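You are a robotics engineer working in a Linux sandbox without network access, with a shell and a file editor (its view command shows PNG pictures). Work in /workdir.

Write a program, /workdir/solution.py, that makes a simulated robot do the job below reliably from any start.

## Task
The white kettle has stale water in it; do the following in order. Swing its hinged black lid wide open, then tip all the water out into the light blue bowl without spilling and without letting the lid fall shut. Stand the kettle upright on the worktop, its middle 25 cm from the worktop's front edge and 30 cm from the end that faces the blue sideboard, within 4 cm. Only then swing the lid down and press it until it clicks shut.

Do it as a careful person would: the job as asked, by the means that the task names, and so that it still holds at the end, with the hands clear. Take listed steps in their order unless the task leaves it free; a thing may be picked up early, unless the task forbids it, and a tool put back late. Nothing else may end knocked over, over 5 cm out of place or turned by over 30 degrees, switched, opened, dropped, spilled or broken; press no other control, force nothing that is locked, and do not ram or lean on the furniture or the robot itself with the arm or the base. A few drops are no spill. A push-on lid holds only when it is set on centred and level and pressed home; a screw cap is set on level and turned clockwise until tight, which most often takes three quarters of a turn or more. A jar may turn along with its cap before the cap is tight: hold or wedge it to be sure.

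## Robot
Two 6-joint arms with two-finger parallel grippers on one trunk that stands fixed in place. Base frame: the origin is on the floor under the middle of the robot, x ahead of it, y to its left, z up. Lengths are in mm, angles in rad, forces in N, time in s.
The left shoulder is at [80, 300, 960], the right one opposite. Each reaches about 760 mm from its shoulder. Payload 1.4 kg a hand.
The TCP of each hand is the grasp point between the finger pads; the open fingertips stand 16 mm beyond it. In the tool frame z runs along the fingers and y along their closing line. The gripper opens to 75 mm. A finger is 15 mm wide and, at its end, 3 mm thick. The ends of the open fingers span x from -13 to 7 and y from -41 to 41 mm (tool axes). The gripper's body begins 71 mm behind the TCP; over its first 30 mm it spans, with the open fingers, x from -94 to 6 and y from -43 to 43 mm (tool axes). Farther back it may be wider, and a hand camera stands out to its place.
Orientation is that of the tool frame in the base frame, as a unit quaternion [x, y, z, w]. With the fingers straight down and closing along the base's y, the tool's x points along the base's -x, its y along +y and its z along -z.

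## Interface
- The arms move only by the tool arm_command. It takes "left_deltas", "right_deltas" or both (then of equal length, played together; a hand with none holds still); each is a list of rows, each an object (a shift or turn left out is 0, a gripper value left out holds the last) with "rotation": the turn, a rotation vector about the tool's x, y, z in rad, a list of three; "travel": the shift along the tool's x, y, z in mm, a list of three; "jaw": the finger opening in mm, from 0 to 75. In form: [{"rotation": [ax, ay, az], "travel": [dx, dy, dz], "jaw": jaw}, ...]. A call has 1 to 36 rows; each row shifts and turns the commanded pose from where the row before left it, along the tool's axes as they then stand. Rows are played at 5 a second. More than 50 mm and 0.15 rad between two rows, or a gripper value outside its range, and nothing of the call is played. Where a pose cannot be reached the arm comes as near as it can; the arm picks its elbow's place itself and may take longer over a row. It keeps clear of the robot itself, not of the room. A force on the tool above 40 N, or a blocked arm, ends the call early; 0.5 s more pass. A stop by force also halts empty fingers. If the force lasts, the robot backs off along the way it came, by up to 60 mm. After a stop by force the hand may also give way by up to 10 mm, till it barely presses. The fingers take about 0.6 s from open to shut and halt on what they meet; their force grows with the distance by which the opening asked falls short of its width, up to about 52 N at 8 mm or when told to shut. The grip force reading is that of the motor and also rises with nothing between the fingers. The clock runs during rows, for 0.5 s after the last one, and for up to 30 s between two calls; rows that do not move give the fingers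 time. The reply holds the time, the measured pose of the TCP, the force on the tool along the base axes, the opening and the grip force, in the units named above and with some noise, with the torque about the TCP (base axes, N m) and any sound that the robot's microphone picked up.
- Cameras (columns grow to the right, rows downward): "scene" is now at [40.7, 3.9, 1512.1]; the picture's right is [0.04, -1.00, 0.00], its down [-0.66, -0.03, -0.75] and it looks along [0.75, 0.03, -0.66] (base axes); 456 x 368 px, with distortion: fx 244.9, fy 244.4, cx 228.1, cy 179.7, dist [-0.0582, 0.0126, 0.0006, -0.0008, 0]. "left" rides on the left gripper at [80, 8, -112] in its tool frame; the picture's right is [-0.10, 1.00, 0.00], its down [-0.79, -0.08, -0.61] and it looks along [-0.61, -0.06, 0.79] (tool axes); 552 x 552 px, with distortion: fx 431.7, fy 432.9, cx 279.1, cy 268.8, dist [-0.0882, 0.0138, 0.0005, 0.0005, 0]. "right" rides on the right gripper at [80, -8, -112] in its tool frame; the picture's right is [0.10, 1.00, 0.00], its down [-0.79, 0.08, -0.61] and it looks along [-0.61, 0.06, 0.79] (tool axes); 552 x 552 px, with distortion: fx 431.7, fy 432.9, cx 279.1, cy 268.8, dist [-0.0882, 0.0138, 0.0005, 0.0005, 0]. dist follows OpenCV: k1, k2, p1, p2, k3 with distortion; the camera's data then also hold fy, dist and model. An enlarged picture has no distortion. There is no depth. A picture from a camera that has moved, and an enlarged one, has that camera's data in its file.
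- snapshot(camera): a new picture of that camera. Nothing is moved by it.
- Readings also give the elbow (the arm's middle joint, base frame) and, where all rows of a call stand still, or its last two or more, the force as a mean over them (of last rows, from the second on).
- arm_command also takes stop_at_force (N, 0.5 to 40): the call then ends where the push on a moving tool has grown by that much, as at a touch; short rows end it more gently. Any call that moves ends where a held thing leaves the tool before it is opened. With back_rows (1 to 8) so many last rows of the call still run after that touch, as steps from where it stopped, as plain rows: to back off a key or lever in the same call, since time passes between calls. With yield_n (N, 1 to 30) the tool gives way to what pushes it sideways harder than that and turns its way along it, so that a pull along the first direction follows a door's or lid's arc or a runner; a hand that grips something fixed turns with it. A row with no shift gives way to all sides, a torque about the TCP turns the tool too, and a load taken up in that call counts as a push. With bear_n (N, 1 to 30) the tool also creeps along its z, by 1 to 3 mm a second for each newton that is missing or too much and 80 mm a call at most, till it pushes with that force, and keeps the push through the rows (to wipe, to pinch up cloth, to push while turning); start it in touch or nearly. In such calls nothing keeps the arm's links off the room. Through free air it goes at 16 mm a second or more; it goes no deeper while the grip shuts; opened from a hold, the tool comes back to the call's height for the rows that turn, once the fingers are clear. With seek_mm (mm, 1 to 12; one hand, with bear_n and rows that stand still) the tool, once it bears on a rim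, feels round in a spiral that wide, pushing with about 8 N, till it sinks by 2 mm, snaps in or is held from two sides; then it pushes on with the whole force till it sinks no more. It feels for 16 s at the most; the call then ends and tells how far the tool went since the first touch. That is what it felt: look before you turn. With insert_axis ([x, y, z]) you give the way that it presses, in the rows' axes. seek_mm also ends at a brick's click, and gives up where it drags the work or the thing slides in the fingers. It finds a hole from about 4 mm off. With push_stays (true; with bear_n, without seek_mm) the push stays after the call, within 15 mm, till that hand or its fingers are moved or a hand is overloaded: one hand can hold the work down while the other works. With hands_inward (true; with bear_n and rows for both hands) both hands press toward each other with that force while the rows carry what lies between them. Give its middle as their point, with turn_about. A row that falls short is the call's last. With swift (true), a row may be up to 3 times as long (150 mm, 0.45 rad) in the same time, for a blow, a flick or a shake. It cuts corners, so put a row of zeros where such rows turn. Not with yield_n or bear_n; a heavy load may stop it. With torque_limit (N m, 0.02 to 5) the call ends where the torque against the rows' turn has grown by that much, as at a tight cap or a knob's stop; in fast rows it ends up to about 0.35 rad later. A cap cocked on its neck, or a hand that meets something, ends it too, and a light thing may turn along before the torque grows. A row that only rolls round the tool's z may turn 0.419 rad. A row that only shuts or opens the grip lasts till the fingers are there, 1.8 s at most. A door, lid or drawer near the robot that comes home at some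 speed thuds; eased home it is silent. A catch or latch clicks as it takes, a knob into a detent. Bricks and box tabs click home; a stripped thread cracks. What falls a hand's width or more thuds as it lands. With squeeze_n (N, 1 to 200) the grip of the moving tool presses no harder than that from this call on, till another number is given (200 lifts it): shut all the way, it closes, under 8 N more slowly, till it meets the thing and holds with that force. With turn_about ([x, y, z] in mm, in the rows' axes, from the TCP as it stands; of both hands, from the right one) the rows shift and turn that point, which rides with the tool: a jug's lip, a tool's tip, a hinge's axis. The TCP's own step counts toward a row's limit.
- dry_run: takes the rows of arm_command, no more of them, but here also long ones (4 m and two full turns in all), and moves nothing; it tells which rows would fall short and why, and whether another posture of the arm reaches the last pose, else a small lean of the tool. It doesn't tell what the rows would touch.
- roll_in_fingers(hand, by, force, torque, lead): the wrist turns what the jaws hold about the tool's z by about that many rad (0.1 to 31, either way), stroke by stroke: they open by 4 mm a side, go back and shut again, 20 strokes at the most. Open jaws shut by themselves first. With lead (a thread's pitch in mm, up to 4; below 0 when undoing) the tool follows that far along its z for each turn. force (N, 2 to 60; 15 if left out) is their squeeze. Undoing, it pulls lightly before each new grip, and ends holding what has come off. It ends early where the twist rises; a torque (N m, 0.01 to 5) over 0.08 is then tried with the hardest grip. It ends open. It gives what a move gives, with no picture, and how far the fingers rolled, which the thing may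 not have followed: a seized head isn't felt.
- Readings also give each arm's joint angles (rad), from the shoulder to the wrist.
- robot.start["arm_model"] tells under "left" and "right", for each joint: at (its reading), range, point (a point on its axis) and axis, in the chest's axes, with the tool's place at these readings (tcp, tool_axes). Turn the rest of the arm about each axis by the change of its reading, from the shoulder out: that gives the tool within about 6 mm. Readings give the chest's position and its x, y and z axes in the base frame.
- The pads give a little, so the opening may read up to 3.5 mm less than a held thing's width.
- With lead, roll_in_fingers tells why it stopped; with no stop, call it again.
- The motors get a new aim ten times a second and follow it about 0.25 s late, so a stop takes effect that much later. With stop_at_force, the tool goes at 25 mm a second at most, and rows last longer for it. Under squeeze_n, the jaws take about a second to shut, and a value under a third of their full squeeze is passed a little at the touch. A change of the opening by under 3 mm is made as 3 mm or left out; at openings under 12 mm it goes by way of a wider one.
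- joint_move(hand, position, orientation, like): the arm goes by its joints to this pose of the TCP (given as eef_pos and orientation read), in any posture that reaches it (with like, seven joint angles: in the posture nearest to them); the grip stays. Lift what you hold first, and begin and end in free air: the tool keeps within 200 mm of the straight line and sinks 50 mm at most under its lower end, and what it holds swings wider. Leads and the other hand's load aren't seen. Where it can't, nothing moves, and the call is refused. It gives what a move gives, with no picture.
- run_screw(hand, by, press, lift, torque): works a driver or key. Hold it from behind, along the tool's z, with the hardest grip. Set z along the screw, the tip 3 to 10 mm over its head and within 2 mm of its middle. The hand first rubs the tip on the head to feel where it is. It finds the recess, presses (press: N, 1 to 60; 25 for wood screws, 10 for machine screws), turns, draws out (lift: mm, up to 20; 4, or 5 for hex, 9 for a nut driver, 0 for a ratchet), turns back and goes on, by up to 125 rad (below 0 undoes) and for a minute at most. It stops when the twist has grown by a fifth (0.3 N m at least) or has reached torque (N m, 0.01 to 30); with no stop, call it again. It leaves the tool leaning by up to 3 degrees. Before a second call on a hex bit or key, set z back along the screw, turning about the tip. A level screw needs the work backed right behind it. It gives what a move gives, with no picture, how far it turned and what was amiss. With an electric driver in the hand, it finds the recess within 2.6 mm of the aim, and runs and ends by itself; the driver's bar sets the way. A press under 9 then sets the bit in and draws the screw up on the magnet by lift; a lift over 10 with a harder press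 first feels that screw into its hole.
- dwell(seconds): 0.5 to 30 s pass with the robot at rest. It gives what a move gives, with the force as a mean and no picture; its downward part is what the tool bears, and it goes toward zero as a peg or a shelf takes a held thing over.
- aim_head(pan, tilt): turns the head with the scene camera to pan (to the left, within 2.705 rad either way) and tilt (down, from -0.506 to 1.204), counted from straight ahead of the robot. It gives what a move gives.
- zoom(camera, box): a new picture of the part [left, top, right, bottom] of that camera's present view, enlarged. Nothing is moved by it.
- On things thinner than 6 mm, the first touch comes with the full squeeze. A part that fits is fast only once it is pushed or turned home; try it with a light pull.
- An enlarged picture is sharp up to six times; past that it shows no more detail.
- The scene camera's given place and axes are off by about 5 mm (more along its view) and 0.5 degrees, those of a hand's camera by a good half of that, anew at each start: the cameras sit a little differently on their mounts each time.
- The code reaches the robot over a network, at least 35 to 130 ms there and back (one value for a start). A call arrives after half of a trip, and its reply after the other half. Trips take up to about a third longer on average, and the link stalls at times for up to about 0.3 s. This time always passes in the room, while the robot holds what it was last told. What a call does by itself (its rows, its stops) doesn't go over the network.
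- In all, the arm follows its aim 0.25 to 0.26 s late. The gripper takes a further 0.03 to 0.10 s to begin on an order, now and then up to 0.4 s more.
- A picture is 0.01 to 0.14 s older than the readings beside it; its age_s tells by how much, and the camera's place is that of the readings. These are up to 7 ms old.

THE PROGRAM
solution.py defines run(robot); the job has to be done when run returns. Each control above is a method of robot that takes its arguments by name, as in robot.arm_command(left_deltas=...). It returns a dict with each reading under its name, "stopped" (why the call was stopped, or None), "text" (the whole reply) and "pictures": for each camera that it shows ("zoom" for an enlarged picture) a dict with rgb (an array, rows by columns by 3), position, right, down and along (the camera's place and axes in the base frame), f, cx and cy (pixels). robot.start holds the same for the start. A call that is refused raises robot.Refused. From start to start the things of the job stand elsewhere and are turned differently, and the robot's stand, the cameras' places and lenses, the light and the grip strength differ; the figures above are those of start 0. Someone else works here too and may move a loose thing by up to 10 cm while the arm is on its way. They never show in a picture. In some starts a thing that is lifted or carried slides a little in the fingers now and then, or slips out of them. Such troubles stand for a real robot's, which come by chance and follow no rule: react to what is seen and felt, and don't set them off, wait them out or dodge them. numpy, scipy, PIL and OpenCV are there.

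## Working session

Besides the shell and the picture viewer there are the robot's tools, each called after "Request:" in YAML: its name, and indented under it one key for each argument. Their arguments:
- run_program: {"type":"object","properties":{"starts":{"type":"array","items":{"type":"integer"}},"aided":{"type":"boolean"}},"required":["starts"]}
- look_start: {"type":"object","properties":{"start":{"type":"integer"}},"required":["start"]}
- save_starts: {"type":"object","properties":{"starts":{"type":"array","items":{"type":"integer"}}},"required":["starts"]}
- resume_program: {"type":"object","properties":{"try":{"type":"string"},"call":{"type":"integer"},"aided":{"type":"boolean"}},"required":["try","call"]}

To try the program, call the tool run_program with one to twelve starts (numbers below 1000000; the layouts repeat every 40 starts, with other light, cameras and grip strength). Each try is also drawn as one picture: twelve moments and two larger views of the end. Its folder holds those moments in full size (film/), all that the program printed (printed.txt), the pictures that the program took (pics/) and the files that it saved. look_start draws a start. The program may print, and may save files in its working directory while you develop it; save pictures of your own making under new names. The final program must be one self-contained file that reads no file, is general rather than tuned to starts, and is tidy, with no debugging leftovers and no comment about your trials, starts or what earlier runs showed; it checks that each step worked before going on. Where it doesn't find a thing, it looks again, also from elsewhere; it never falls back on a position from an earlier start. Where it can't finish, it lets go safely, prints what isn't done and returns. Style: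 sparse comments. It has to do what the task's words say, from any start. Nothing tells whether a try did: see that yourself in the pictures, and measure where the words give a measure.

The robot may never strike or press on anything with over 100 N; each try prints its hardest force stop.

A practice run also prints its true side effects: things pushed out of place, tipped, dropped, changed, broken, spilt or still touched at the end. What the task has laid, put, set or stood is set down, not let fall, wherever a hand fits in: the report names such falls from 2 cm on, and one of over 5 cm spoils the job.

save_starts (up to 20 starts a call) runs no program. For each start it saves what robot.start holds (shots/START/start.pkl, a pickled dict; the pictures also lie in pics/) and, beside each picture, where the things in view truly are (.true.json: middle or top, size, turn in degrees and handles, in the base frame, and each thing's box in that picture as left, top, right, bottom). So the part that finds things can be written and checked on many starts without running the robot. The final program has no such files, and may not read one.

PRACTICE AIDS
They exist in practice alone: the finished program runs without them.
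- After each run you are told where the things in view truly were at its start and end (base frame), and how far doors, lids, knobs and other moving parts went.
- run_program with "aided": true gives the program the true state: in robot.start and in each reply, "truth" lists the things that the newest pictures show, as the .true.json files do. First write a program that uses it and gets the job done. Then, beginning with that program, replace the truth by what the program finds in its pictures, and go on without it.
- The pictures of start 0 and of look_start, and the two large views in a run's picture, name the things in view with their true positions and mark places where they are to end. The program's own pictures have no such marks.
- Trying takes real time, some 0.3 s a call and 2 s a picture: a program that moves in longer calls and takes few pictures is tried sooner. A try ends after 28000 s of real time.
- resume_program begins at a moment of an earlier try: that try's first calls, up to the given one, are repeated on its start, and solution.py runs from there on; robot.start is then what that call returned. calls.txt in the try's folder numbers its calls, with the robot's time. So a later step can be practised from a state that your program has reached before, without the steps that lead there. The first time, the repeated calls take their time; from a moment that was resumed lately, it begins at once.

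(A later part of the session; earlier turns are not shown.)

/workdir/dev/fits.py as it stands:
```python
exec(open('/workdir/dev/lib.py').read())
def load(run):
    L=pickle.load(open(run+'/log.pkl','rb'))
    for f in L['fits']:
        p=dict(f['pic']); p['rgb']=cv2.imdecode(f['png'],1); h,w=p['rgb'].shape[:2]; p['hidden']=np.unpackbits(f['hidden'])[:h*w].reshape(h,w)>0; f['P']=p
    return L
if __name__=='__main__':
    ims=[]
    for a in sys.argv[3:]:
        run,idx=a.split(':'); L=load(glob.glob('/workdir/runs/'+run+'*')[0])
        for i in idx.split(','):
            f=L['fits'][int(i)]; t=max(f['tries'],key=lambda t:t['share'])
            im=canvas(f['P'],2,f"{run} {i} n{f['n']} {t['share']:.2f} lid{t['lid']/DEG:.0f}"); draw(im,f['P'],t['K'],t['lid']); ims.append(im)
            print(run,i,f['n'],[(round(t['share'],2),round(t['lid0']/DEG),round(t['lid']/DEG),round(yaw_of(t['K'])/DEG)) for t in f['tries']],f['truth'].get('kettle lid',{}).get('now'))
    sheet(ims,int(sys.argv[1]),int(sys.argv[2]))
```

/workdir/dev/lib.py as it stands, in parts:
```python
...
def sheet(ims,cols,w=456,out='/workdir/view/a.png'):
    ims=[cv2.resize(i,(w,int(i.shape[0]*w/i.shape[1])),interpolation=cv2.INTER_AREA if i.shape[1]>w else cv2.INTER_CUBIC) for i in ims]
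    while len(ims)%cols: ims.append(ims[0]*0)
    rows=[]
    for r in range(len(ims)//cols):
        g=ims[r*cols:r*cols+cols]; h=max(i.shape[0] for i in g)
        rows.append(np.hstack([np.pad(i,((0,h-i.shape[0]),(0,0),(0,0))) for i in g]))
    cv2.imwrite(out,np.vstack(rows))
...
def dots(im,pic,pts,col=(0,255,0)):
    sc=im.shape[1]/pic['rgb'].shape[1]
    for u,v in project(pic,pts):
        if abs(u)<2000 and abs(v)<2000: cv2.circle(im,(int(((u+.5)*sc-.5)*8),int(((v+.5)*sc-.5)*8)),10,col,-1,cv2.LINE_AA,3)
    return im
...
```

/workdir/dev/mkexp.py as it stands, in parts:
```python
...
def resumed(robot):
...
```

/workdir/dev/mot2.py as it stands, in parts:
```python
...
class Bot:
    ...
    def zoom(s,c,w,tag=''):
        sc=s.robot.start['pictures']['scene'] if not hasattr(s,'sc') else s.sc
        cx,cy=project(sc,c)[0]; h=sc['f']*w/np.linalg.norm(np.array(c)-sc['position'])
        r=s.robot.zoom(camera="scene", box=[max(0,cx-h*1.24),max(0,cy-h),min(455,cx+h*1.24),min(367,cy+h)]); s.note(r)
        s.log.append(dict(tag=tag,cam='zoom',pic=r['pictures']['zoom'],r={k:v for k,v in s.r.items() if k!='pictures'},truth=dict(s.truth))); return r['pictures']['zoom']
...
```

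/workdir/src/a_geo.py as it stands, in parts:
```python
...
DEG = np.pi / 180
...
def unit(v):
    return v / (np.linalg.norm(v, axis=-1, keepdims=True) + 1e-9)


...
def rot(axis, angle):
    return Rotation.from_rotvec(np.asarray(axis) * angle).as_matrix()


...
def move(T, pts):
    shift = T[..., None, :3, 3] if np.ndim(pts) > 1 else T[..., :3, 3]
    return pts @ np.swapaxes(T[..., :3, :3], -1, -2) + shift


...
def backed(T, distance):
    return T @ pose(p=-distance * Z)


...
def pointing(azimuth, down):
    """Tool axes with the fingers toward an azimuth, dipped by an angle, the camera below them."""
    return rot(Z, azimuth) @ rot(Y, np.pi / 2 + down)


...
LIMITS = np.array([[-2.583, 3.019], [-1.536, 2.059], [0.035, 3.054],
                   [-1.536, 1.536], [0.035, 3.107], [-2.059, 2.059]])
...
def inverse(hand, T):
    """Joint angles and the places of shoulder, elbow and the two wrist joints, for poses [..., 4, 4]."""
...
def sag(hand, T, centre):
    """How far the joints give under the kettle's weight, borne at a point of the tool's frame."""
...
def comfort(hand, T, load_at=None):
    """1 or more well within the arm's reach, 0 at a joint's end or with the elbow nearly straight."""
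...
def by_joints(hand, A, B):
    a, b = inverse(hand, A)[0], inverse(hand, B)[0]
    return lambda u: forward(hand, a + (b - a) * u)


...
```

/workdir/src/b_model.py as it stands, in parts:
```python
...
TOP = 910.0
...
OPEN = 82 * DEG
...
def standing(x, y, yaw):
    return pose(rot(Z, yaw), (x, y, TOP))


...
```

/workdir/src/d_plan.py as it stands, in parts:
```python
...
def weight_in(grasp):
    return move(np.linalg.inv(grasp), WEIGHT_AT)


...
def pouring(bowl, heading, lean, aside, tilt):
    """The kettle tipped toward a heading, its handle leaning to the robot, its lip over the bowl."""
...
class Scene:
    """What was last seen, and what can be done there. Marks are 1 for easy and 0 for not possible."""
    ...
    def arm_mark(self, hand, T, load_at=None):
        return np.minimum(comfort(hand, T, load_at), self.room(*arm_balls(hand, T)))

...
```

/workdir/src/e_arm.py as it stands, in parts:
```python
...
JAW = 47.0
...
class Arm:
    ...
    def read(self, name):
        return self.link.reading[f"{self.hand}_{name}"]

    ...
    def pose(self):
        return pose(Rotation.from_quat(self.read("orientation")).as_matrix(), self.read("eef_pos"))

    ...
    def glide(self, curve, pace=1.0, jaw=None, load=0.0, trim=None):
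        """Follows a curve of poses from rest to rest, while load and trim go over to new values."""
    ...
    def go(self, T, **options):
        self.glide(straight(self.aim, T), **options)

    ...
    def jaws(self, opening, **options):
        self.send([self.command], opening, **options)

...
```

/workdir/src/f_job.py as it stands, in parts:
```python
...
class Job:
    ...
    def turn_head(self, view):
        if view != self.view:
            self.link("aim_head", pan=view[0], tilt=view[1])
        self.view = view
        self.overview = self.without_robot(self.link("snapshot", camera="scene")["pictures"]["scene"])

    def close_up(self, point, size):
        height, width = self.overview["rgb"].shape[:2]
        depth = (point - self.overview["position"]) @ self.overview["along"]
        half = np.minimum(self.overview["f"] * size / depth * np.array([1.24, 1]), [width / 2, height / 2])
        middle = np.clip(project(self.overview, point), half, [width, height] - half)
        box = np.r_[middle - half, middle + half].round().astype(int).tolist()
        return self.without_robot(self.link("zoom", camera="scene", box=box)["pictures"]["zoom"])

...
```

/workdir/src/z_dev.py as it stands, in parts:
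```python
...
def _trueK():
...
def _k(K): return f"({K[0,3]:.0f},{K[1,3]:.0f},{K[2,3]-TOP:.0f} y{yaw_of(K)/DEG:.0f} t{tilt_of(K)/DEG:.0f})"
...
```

```bash
cd /workdir && python3 - <<'E'
exec(open('/workdir/dev/fits.py').read().split("if __name__")[0])
import re
run='runs/025_start0'; L=load(run)
nums=[int(m) for m in re.findall(r'^   #(\d+) ',open(run+'/printed.txt').read(),re.M)]
print(LIMITS.T)
for n,m in zip(nums,L['moves']):
    if 100<n<235 and n%7==0:
        print(n,'aim',inverse('right',m['aim'])[0].round(2),'cmd',inverse('right',m['cmd'])[0].round(2),'act',inverse('right',m['pose'])[0].round(2),'sag',sag('right',m['aim'],m['load_at']).round(2), round(float(comfort('right',m['aim'],m['load_at'])),2))
E
python3 dev/fits.py 3 520 025_start0:12,13,14 025_start13:9,11,22
```

```text
[[-2.583 -1.536  0.035 -1.536  0.035 -2.059]
 [ 3.019  2.059  3.054  1.536  3.107  2.059]]
105 aim [ 0.53  0.2   1.74 -0.49  2.01 -0.19] cmd [ 0.53  0.11  1.69 -0.78  2.   -0.11] act [ 0.53  0.2   1.74 -0.5   2.01 -0.19] sag [ 0.    0.07  0.11  0.22 -0.   -0.08] 3.15
112 aim [ 0.21  0.07  1.87 -0.5   1.58 -0.21] cmd [ 0.21 -0.01  1.82 -0.76  1.58 -0.14] act [ 0.2   0.07  1.87 -0.49  1.58 -0.21] sag [ 0.    0.06  0.11  0.2  -0.01 -0.07] 3.51
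119 aim [-0.14  0.11  1.81 -0.51  1.13 -0.22] cmd [-0.14  0.04  1.76 -0.73  1.14 -0.15] act [-0.14  0.09  1.83 -0.5   1.13 -0.22] sag [ 0.    0.06  0.1   0.16 -0.02 -0.06] 3.35
126 aim [-0.43  0.3   1.58 -0.52  0.74 -0.19] cmd [-0.43  0.25  1.52 -0.68  0.76 -0.14] act [-0.43  0.3   1.58 -0.52  0.73 -0.2 ] sag [ 0.    0.06  0.08  0.11 -0.03 -0.06] 2.68
133 aim [-0.43  0.42  1.72 -1.21  0.69 -0.04] cmd [-0.44  0.37  1.68 -1.36  0.78 -0.  ] act [-0.43  0.42  1.72 -1.22  0.69 -0.03] sag [ 0.    0.06  0.08  0.1  -0.09 -0.03] 1.02
140 aim [-0.43  0.46  1.75 -1.36  0.64 -0.13] cmd [-0.43  0.41  1.71 -1.51  0.74 -0.12] act [-0.43  0.46  1.74 -1.36  0.64 -0.13] sag [ 0.    0.06  0.08  0.11 -0.09 -0.01] 0.25
147 aim [-0.43  0.49  1.78 -1.44  0.59 -0.21] cmd [-0.43  0.44  1.74 -1.52  0.69 -0.23] act [-0.43  0.49  1.78 -1.37  0.59 -0.21] sag [ 0.    0.06  0.08  0.11 -0.09  0.  ] -0.19
154 aim [-0.41  0.46  1.8  -1.47  0.49 -0.41] cmd [-0.41  0.41  1.78 -1.52  0.56 -0.44] act [-0.41  0.49  1.82 -1.36  0.48 -0.41] sag [ 0.    0.06  0.08  0.12 -0.09  0.03] -0.37
161 aim [-0.4   0.44  1.83 -1.45  0.46 -0.51] cmd [-0.4   0.38  1.8  -1.52  0.5  -0.54] act [-0.4   0.47  1.84 -1.37  0.43 -0.5 ] sag [ 0.    0.06  0.08  0.13 -0.09  0.04] -0.32
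168 aim [-0.39  0.4   1.86 -1.42  0.43 -0.63] cmd [-0.38  0.35  1.83 -1.52  0.47 -0.66] act [-0.39  0.42  1.87 -1.36  0.39 -0.61] sag [ 0.    0.06  0.08  0.14 -0.08  0.05] -0.22
175 aim [-0.38  0.38  1.88 -1.41  0.42 -0.72] cmd [-0.37  0.32  1.85 -1.52  0.47 -0.75] act [-0.38  0.39  1.89 -1.36  0.38 -0.69] sag [ 0.    0.06  0.08  0.13 -0.08  0.05] -0.13
182 aim [-0.37  0.37  1.9  -1.41  0.4  -0.83] cmd [-0.36  0.33  1.87 -1.52  0.46 -0.88] act [-0.37  0.39  1.91 -1.34  0.38 -0.82] sag [ 0.    0.06  0.09  0.14 -0.08  0.06] -0.2
189 aim [-0.35  0.31  1.95 -1.34  0.38 -0.99] cmd [-0.35  0.25  1.91 -1.52  0.43 -1.06] act [-0.35  0.33  1.95 -1.33  0.35 -0.98] sag [ 0.    0.06  0.09  0.15 -0.07  0.07] 0.12
196 aim [-0.34  0.28  1.97 -1.3   0.38 -1.11] cmd [-0.34  0.2   1.93 -1.52  0.45 -1.2 ] act [-0.34  0.29  1.98 -1.32  0.36 -1.1 ] sag [ 0.    0.06  0.09  0.16 -0.06  0.07] 0.27
210 aim [-0.29  0.12  2.05 -0.98  0.37 -1.52] cmd [-0.28  0.04  2.01 -1.17  0.41 -1.63] act [-0.29  0.12  2.05 -0.98  0.37 -1.52] sag [ 0.    0.06  0.1   0.18 -0.03  0.08] 1.73
217 aim [-0.26  0.06  2.07 -0.84  0.38 -1.7 ] cmd [-0.26 -0.01  2.03 -1.03  0.41 -1.8 ] act [-0.26  0.06  2.07 -0.85  0.38 -1.7 ] sag [ 0.    0.06  0.1   0.19 -0.02  0.09] 1.27
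224 aim [-0.24  0.01  2.09 -0.71  0.39 -1.87] cmd [-0.23 -0.06  2.04 -0.9   0.41 -1.99] act [-0.24  0.01  2.09 -0.71  0.39 -1.87] sag [ 0.    0.06  0.1   0.19 -0.02  0.09] 0.38
231 aim [-0.27  0.08  2.07 -0.9   0.38 -1.64] cmd [-0.27  0.03  2.02 -1.1   0.4  -1.74] act [-0.27  0.07  2.09 -0.88  0.39 -1.65] sag [ 0.    0.06  0.1   0.18 -0.03  0.09] 1.54
025_start0 12 66 [(np.float64(0.74), 82, 82, -119)] 82.0
025_start0 13 84 [(np.float64(0.46), 82, 82, -117), (np.float64(0.3), 82, 82, -107), (np.float64(0.43), 82, 82, -122), (np.float64(0.29), 82, 82, -101), (np.float64(0.35), 82, 82, -133), (np.float64(0.21), 82, 82, -91), (np.float64(0.29), 82, 82, -146), (np.float64(0.72), 82, 82, -116), (np.float64(0.3), 82, 82, -119), (np.float64(0.47), 82, 82, -116), (np.float64(0.57), 82, 82, -117), (np.float64(0.48), 82, 82, -120), (np.float64(0.57), 82, 82, -118), (np.float64(0.19), 82, 82, -121), (np.float64(0.21), 82, 82, -115), (np.float64(0.47), 82, 82, -119), (np.float64(0.36), 82, 82, -120)] 81.7
025_start0 14 92 [(np.float64(0.72), 82, 82, -121)] 81.8
025_start13 9 50 [(np.float64(0.67), 82, 82, -133)] 82.0
025_start13 11 75 [(np.float64(0.66), 82, 82, -132)] 81.8
025_start13 22 282 [(np.float64(0.58), 82, 82, -118)] 81.7
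```

View /workdir/view/a.png

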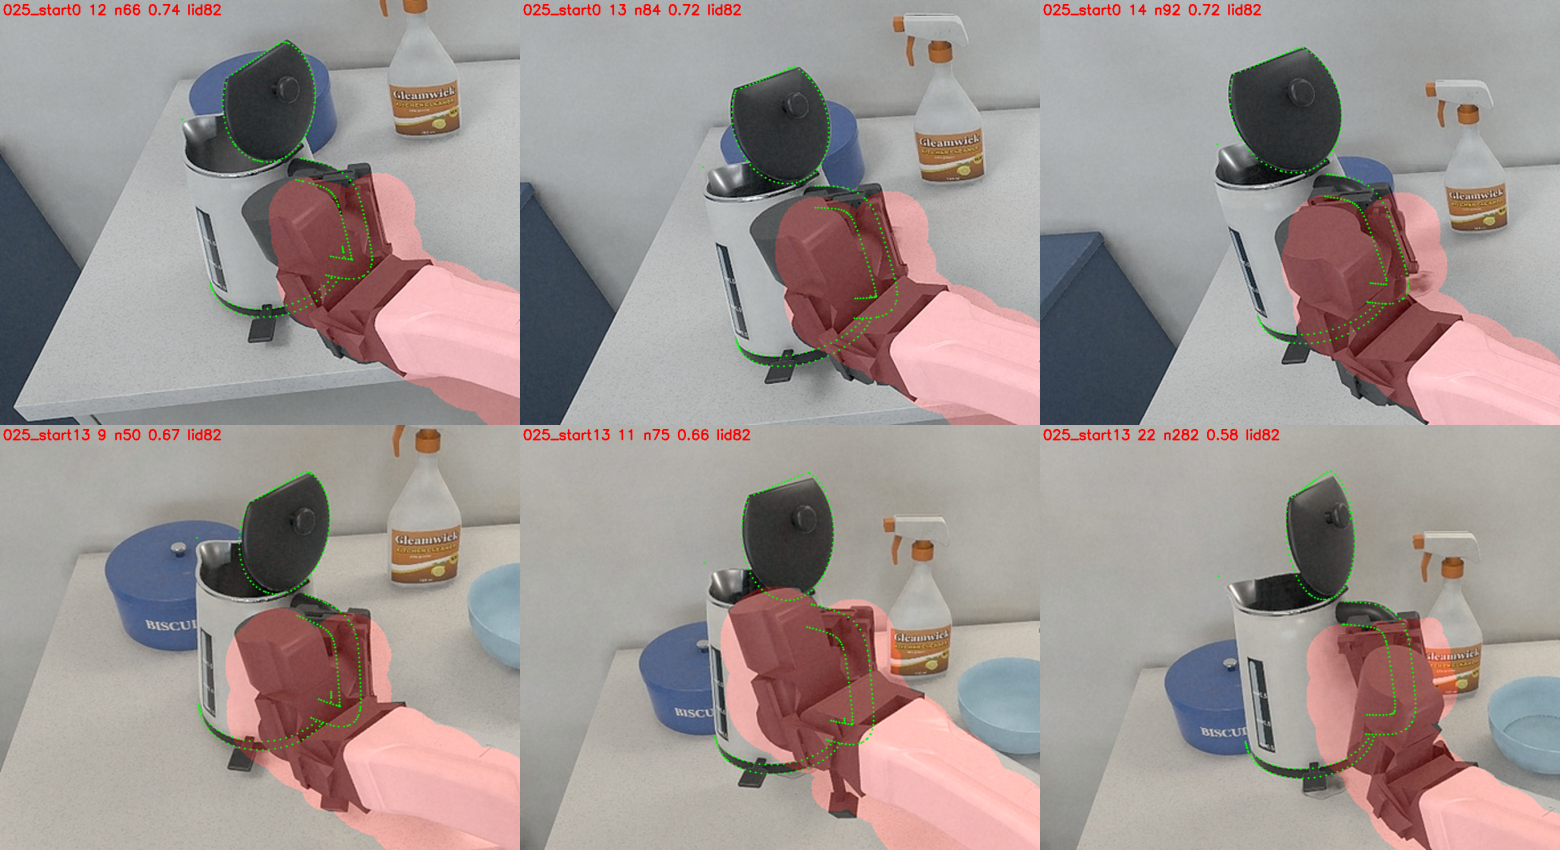

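```bash
cd /workdir
cat > dev/exp17.py <<'E'
def run(robot):
    job=resumed(robot); arm=job.arms['right']; T0=arm.aim
    def show(tag):
        job.close_up(np.array([540,150,1040.]),150); K=_trueK(); G=np.linalg.inv(K)@arm.pose; z=G[:3,2]
        print(tag,_k(K),K[:2,3].round(1),'beta',round(np.degrees(np.arctan2(z[1],z[0]))%360-90,1),'pitch',round(-np.degrees(np.arcsin(z[2])),1))
    show('start')
    for d in (40,55,65,72,79,85):
        arm.go(backed(T0,-d),jaw=JAW,pace=0.4); show(d)
    job.link('snapshot',camera='right')
    for w in (38,32,27):
        arm.jaws(w); show(w)
    arm.jaws(0,squeeze_n=200); show('shut'); job.link('snapshot',camera='right')
E
python3 dev/mkexp.py runs/025_start0 62 dev/exp17.py
```

```text
(no output)
```

Request:
resume_program:
  try: "runs/025_start0"
  call: 62
  aided: true

```text
start 0: the program ran to its end; ended at 145 s after 24 calls; force stops 0; side effects: kettle is still touched; picture: runs/026_start0/film.png
truly, at the start (base frame, mm): kettle lid middle [585.0, 285.0, 1109.0], turned to -0.0 degrees (shut 0.0, open 82.0); kettle middle [613.0, 288.0, 1008.0], turned 7.0 degrees; bowl middle [549.0, -199.0, 951.0], turned 17.0 degrees; left sink counter worktop top [738.0, 73.0, 910.0], turned -90.0 degrees; kettle switch middle [648.0, 195.0, 932.0], turned to -0.0 degrees (shut 0.0, open 14.0); sink counter cupboard door middle [477.0, 128.0, 515.0], turned to 0.0 degrees (shut 0.0, open 94.0)
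truly, at the end (base frame, mm): kettle lid middle [561.0, 151.0, 1168.0], turned to 82.0 degrees (shut 0.0, open 82.0); kettle middle [566.0, 176.0, 1010.0], turned -118.0 degrees; bowl middle [549.0, -199.0, 951.0], turned 17.0 degrees; left sink counter worktop top [738.0, 73.0, 910.0], turned -90.0 degrees; kettle switch middle [468.0, 203.0, 938.0], turned to 0.0 degrees (shut 0.0, open 14.0); spray bottle middle [849.0, 21.0, 1045.0], turned -90.0 degrees; spray bottle trigger middle [849.0, 57.0, 1135.0], turned to -0.0 degrees (shut 0.0, open 20.0); lid middle [878.0, 260.0, 998.0], turned -90.0 degrees; biscuit tin middle [878.0, 260.0, 952.0], turned -90.0 degrees
truly, parts that move: kettle lid turns from 0 (shut) to 82 (open) degrees: -0 at the start, -0 to 82 on the way, 82 at the end; kettle switch turns from 0 (shut) to 14 (open) degrees: -0 at the start, -0 to -0 on the way, 0 at the end; sink counter cupboard door turns from 0 (shut) to 94 (open) degrees: 0 at the start, 0 to 0 on the way, 0 at the end; spray bottle trigger turns from 0 (shut) to 20 (open) degrees: -0 at the start, -0 to -0 on the way, -0 at the end
start (559,202,0 y-114 t0) [559.5 202.3] beta 21.4 pitch 9.9
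   #65 t133 r 6r p[ 509   89 1038] e[-4  0  3][0 0 0] ld0.00 lag5 F[-4 -4  0] w46.9
40 (559,202,0 y-114 t0) [559.5 202.3] beta 21.4 pitch 9.8
   #67 t135 r 4r p[ 523   88 1036] e[-5  0  3][0 0 0] ld0.00 lag6 F[-4 -4  0] w46.9
55 (559,202,0 y-114 t0) [559.5 202.3] beta 21.5 pitch 9.6
   #69 t136 r 4r p[ 534   88 1036] e[-3  1  5][1 0 0] ld0.00 lag6 F[-5 -5  0] w46.9
65 (559,202,0 y-114 t0) [559.5 202.3] beta 21.4 pitch 9.5
   #71 t138 r 4r p[ 539   90 1033] e[-6  3  3][0 0 0] ld0.00 lag7 F[-5 -4 -1] w46.9
72 (560,202,0 y-114 t0) [560.  202.3] beta 21.8 pitch 9.7
   #73 t139 r 4r p[ 544   91 1031] e[-7  4  2][0 0 1] ld0.00 lag9 F[-6 -5 -1] w46.9
79 (561,202,0 y-113 t0) [561.3 201.6] beta 20.9 pitch 9.8
   #75 t140 r 4r p[ 550   92 1030] e[-8  5  2][0 0 1] ld0.00 lag9 F[-7 -6 -3] w46.9
85 (563,201,0 y-111 t0) [562.9 201.1] beta 19.0 pitch 9.8
   #78 t142 r 1r p[ 550   92 1030] e[-7  6  2][0 0 1] ld0.00 lag10 F[-4 -2  0] w38.0
38 (564,201,0 y-111 t0) [563.9 201.1] beta 19.3 pitch 9.9
   #80 t143 r 1r p[ 550   92 1030] e[-8  5  2][0 0 1] ld0.00 lag9 F[-7 -5 -1] w32.3
32 (563,200,0 y-110 t0) [563.2 200.4] beta 18.3 pitch 10.0
   #82 t144 r 1r p[ 550   91 1029] e[-8  5  1][-1  0  1] ld0.00 lag9 F[-5 -3 -1] w28.1
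27 (569,201,0 y-112 t0) [568.6 200.9] beta 20.2 pitch 10.1
   #84 t145 r 1r p[ 550   91 1029] e[-7  4  1][-1  0  1] ld0.00 lag9 F[-2  0  0] w22.1
shut (576,204,3 y-118 t3) [576.4 203.7] beta 26.5 pitch 8.2
```

```bash
cd /workdir && ls runs/026_start0/pics; python3 - <<'E'
exec(open('/workdir/dev/lib.py').read())
fs=sorted(glob.glob('runs/026_start0/pics/*right.png')); zs=sorted(glob.glob('runs/026_start0/pics/*zoom.png'))
g=lambda f:(255*(cv2.imread(f)/255.)**0.55).astype(np.uint8)
sheet([g(f) for f in fs[-2:]]+[g(zs[-5]),g(zs[-1])],2,750)
E
```

```text
080_right.json
080_right.png
081_scene.json
081_scene.png
082_zoom.json
082_zoom.png
084_zoom.json
084_zoom.png
086_zoom.json
086_zoom.png
088_zoom.json
088_zoom.png
090_zoom.json
090_zoom.png
093_zoom.json
093_zoom.png
095_zoom.json
095_zoom.png
096_right.json
096_right.png
098_zoom.json
098_zoom.png
100_zoom.json
100_zoom.png
102_zoom.json
102_zoom.png
104_zoom.json
104_zoom.png
105_right.json
105_right.png
```

View /workdir/view/a.png

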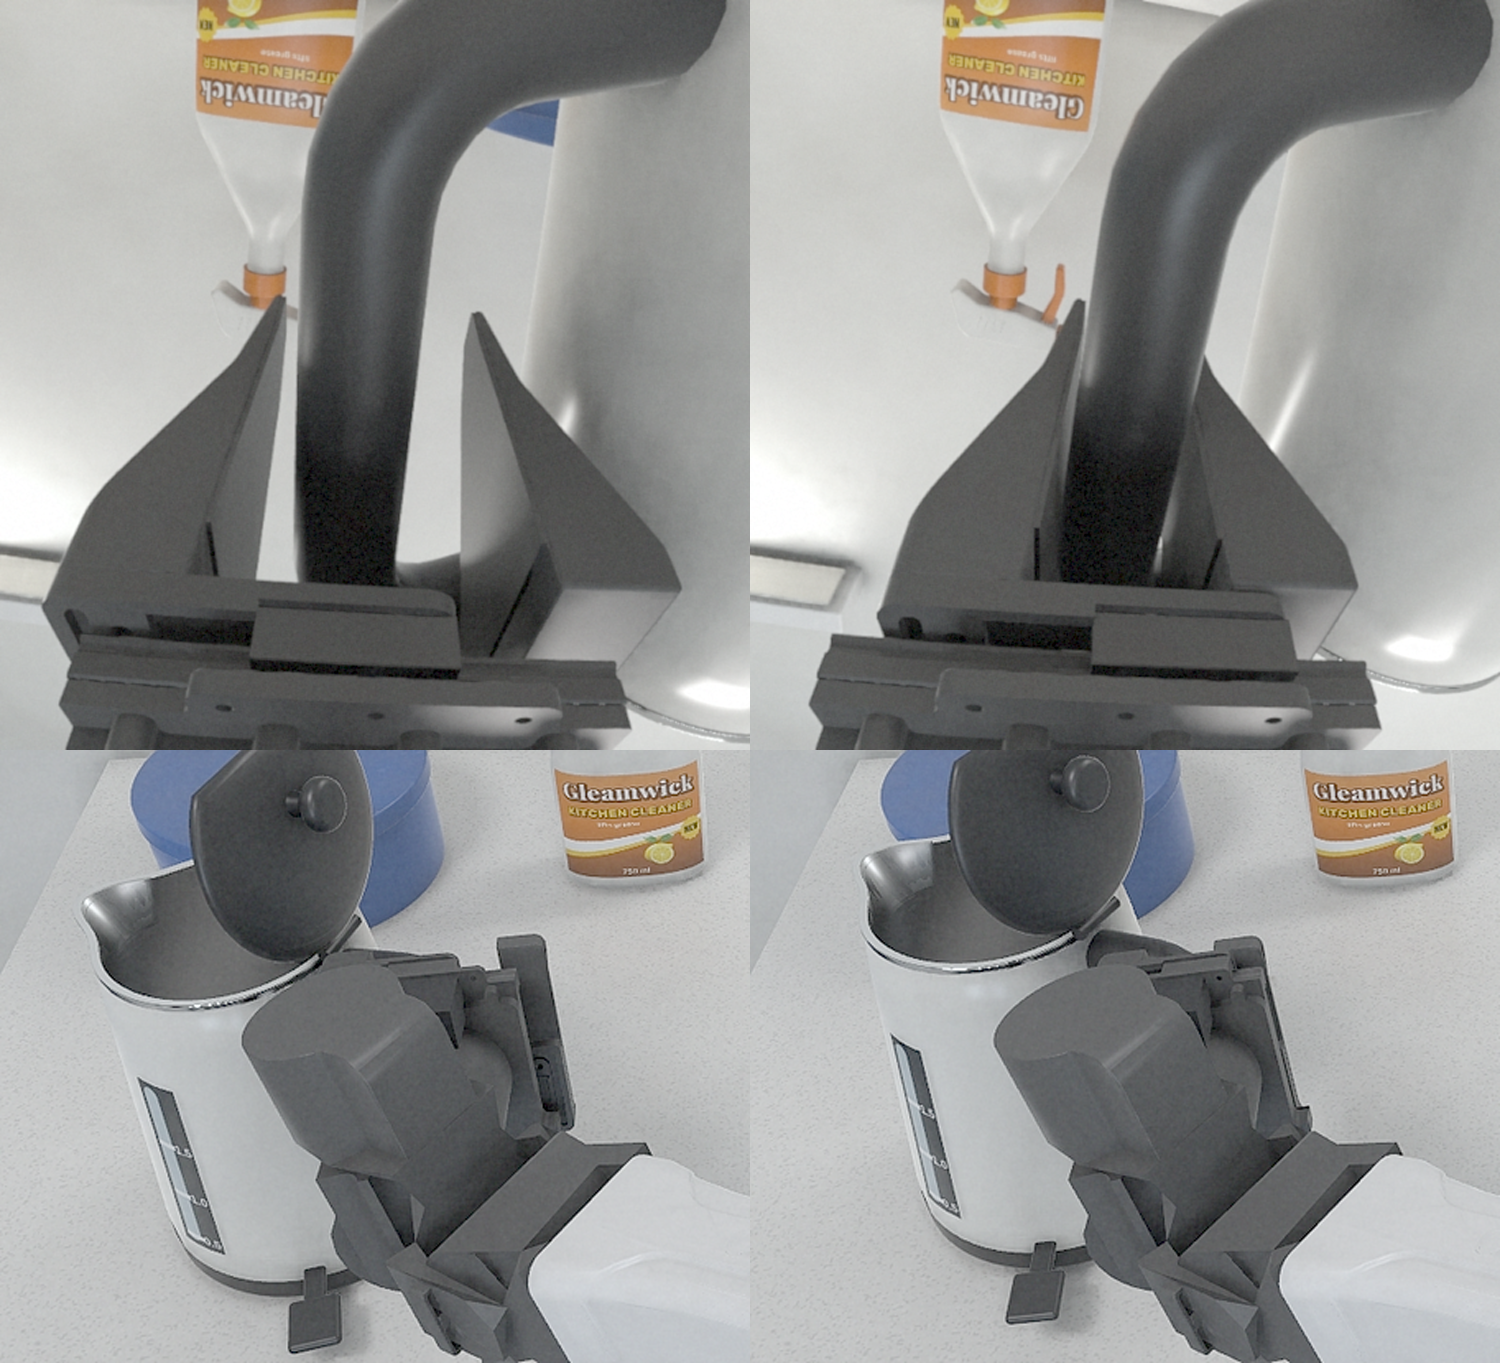

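```bash
cd /workdir && head -12 runs/025_start0/printed.txt | cut -c1-100; cat > dev/exp18.py <<'E'
def run(robot):
    job=resumed(robot); arm=job.arms['right']; out=[]
    eye=np.array(job.overview['position'])
    for p in (np.array([400,-40,1290.]),):
        y=unit(p-eye); z=unit(np.cross(y,[0,0,1.]))*-1; z=z if z[1]>0 else -z
        for s in (1,-1):
            R=np.column_stack([np.cross(s*y,z),s*y,z]); T=pose(R,p)
            print(s,comfort('right',T),inverse('right',T)[0])
            if comfort('right',T)<0: continue
            arm.glide(by_joints('right',arm.aim,T),pace=1.5,jaw=22)
            for jaw in (22,47):
                arm.jaws(jaw); job.turn_head(job.view)
                pic=job.close_up(move(arm.pose,np.array([-20,0,-50.])),110); out.append((pic,arm.pose,jaw))
    pickle.dump(out,open('fing.pkl','wb'))
E
python3 dev/mkexp.py runs/025_start0 8 dev/exp18.py
```

```text
   #1 t2 l 6r p[ 251  329 1046] e[ 1 -1 -4][0 1 0] ld0.00 lag4 F[ 0 -1 -2] w74.9
   #2 t5 l 14r p[ 273  551 1130] e[ 1 -2  0][0 0 0] ld0.00 lag2 F[4 1 4] w74.9
   #3 t6 l 0r p[ 273  551 1130] e[ 1 -2  0][0 0 0] ld0.00 lag2 F[ 1 -1  2] w74.9
   #4 t8 r 6r p[ 250 -328 1046] e[ 0  2 -4][0 1 0] ld0.00 lag4 F[ 2  2 -3] w74.9
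   #5 t11 r 14r p[ 274 -551 1130] e[2 1 0][0 0 0] ld0.00 lag3 F[ 3 -1  3] w74.9
   #6 t12 r 0r p[ 273 -552 1129] e[ 1  1 -1][0 0 0] ld0.00 lag1 F[2 0 3] w74.9
  find_worktop [433. 469.] score 0.73 0.0
  find_bowl [ 556. -194.] score 0.61 [549.0, -199.0, 951.0]
LOOK K(587,296,0 y6 t0) lid 0 shares [0.6, 0.59, 0.53] goal [683. 169.] off 152 ready -1.34 | true (
TWIST left(560,241,0 y-91 t0)
   #10 t22 l 17r p[ 453  176 1154] e[-1  1  0][-1  0  0] ld0.00 lag2 F[-1  2 -1] w74.9
   #11 t23 l 4r p[ 475  194 1148] e[ 0 -1 -2][0 0 0] ld0.00 lag2 F[ 2 -7  4] w74.9
```

Request:
resume_program:
  try: "runs/025_start0"
  call: 8
  aided: true

```text
start 0: the program ran to its end; ended at 23 s after 8 calls; force stops 0; side effects: none; picture: runs/027_start0/film.png
truly, at the start (base frame, mm): kettle lid middle [585.0, 285.0, 1109.0], turned to -0.0 degrees (shut 0.0, open 82.0); kettle middle [613.0, 288.0, 1008.0], turned 7.0 degrees; bowl middle [549.0, -199.0, 951.0], turned 17.0 degrees; left sink counter worktop top [738.0, 73.0, 910.0], turned -90.0 degrees; kettle switch middle [648.0, 195.0, 932.0], turned to -0.0 degrees (shut 0.0, open 14.0); sink counter cupboard door middle [477.0, 128.0, 515.0], turned to 0.0 degrees (shut 0.0, open 94.0)
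truly, at the end (base frame, mm): kettle lid middle [585.0, 285.0, 1109.0], turned to -0.0 degrees (shut 0.0, open 82.0); kettle middle [613.0, 288.0, 1008.0], turned 7.0 degrees; bowl middle [549.0, -199.0, 951.0], turned 17.0 degrees; left sink counter worktop top [738.0, 73.0, 910.0], turned -90.0 degrees
truly, parts that move: kettle lid turns from 0 (shut) to 82 (open) degrees: -0 at the start, -0 to -0 on the way, -0 at the end; kettle switch turns from 0 (shut) to 14 (open) degrees: -0 at the start, -0 to -0 on the way, -0 at the end; sink counter cupboard door turns from 0 (shut) to 94 (open) degrees: 0 at the start, 0 to 0 on the way, 0 at the end
1 -2.75537598152787 [ 0.31 -0.1   1.79 -0.12  0.39 -2.59]
-1 1.4293965378096045 [0.26 0.15 1.23 0.19 0.34 0.55]
   #10 t20 r 29r p[ 399  -42 1290] e[-1 -2  0][ 0  0 -1] ld0.00 lag2 F[-4 -1 -3] w21.8
   #11 t20 r 1r p[ 399  -42 1290] e[-1 -2  0][ 0  0 -1] ld0.00 lag2 F[-4 -2 -3] w21.8
   #14 t22 r 1r p[ 400  -43 1290] e[ 0 -3  0][ 0  0 -1] ld0.00 lag3 F[0 0 1] w46.9
```

```bash
cd /workdir && python3 - <<'E'
exec(open('/workdir/dev/lib.py').read())
out=pickle.load(open('runs/027_start0/fing.pkl','rb')); ims=[]
for pic,T,jaw in out:
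    pic.pop('hidden'); im=(255*(pic['rgb'][:,:,::-1]/255.)**0.5).astype(np.uint8); im=cv2.resize(im,None,fx=2,fy=2,interpolation=cv2.INTER_CUBIC)
    g=np.array([[x,0,z] for x in range(-100,21,20) for z in range(-100,21,20)],float)
    dots(im,pic,move(T,g),(0,255,0)); dots(im,pic,move(T,np.array([[0,0,0.],[7,0,16],[-13,0,16]])),(0,0,255)); ims.append(im)
sheet(ims,2,800)
E
```

```text
(no output)
```

View /workdir/view/a.png

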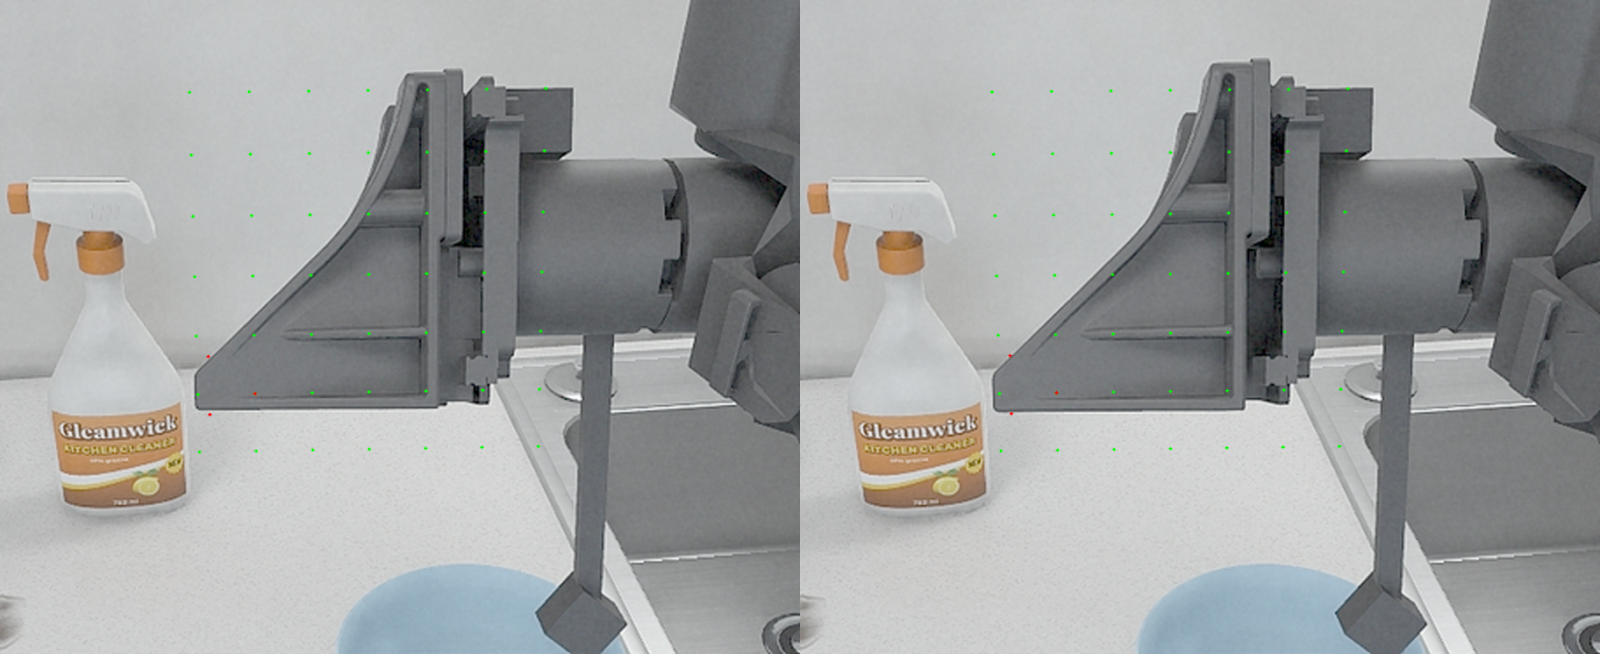

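```bash
cd /workdir
cat > /tmp/t7.py <<'E'
exec(open('/workdir/dev/lib.py').read())
L=pickle.load(open('/workdir/dev/layouts.pkl','rb'))
def G(b,p,d=23,z=92,p0=15):
    R=rot(Y,-4*DEG)@pointing((90+b)*DEG,p0*DEG); g=pose(R,np.array([126,0,z])+d*R[:,2])
    c=np.array([124,0,117.]); S=rot(R[:,1],(p-p0)*DEG); return pose(S,c-S@c)@g
bowls=[(545,-112),(534,-206),(551,-278),(661,-86),(654,-160),(673,-303),(722,-153),(721,-295),(781,-139),(774,-199),(762,-255)]
print(' '*18,bowls)
for b in (0,8,14,20):
  for p in (15,0):
    g=G(b,p); row=[]
    for B in bowls:
        sc=Scene(pose(p=(430 if B[0]<680 else 480,400,TOP)),np.r_[B,TOP],standing(600,100,0),OPEN); best=None
        opts=np.array(list(itertools.product(np.arange(40,150,7.5)*DEG,np.array([33])*DEG,(0,22))))
        K=np.array([[pouring(sc.bowl,*o,t*DEG) for t in (20,45,65,85,106)] for o in opts])
        m=sc.arm_mark('right',K@g,weight_in(g)).min(1); i=np.argmax(m.clip(max=1)-opts[:,2]/200)
        row.append(f"{m[i]:4.1f}@{opts[i,0]/DEG:3.0f},{opts[i,2]:2.0f}")
    print(b,p,round(float(-np.degrees(np.arcsin(g[2,2])))),'|',' '.join(row))
E
python3 /tmp/t7.py
```

```text
                   [(545, -112), (534, -206), (551, -278), (661, -86), (654, -160), (673, -303), (722, -153), (721, -295), (781, -139), (774, -199), (762, -255)]
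0 15 15 | -0.9@108, 0 -0.9@100, 0 -0.9@ 92, 0 -0.2@108, 0 -0.5@100, 0 -0.4@ 92, 0  0.2@115, 0  0.0@ 92, 0  0.5@100,22  0.5@100,22  0.5@ 92, 0
0 0 0 | -0.6@100, 0 -0.6@ 85, 0 -0.6@ 78, 0  0.0@115, 0 -0.2@108, 0 -0.2@ 92, 0  0.5@108, 0  0.2@100, 0  1.0@108,22  0.9@100, 0  0.8@100, 0
8 15 16 |  0.2@108, 0  0.4@100,22  0.3@ 92, 0  0.7@115, 0  0.5@108, 0  0.5@ 92, 0  0.8@108, 0  0.9@100, 0  0.3@100,22  0.6@100,22  0.7@100,22
8 0 1 |  0.5@108, 0  0.6@100, 0  0.5@ 92, 0  0.9@123, 0  0.8@108, 0  0.8@ 92, 0  1.0@115, 0  1.2@100, 0  0.9@108,22  0.8@108,22  0.9@100, 0
14 15 16 |  1.0@123, 0  1.0@115, 0  0.9@108, 0  1.1@123,22  1.1@115, 0  1.0@100, 0  0.7@108, 0  0.9@100,22  0.3@100,22  0.5@100,22  0.5@100,22
14 0 1 |  1.2@123, 0  1.1@115, 0  1.0@100, 0  1.1@123, 0  1.1@115, 0  1.0@100, 0  1.1@115,22  0.9@100, 0  0.7@108,22  0.6@100, 0  0.8@100, 0
20 15 16 |  1.2@130, 0  1.1@115, 0  1.1@108, 0  0.9@123,22  0.9@115, 0  0.9@108,22  0.5@108, 0  0.8@100,22  0.2@100,22  0.3@100,22  0.3@ 92, 0
20 0 1 |  1.2@130, 0  1.1@115, 0  1.1@108, 0  0.8@123, 0  1.1@123, 0  1.1@108, 0  0.8@115,22  0.8@108,22  0.5@108,22  0.4@100, 0  0.6@100, 0
```

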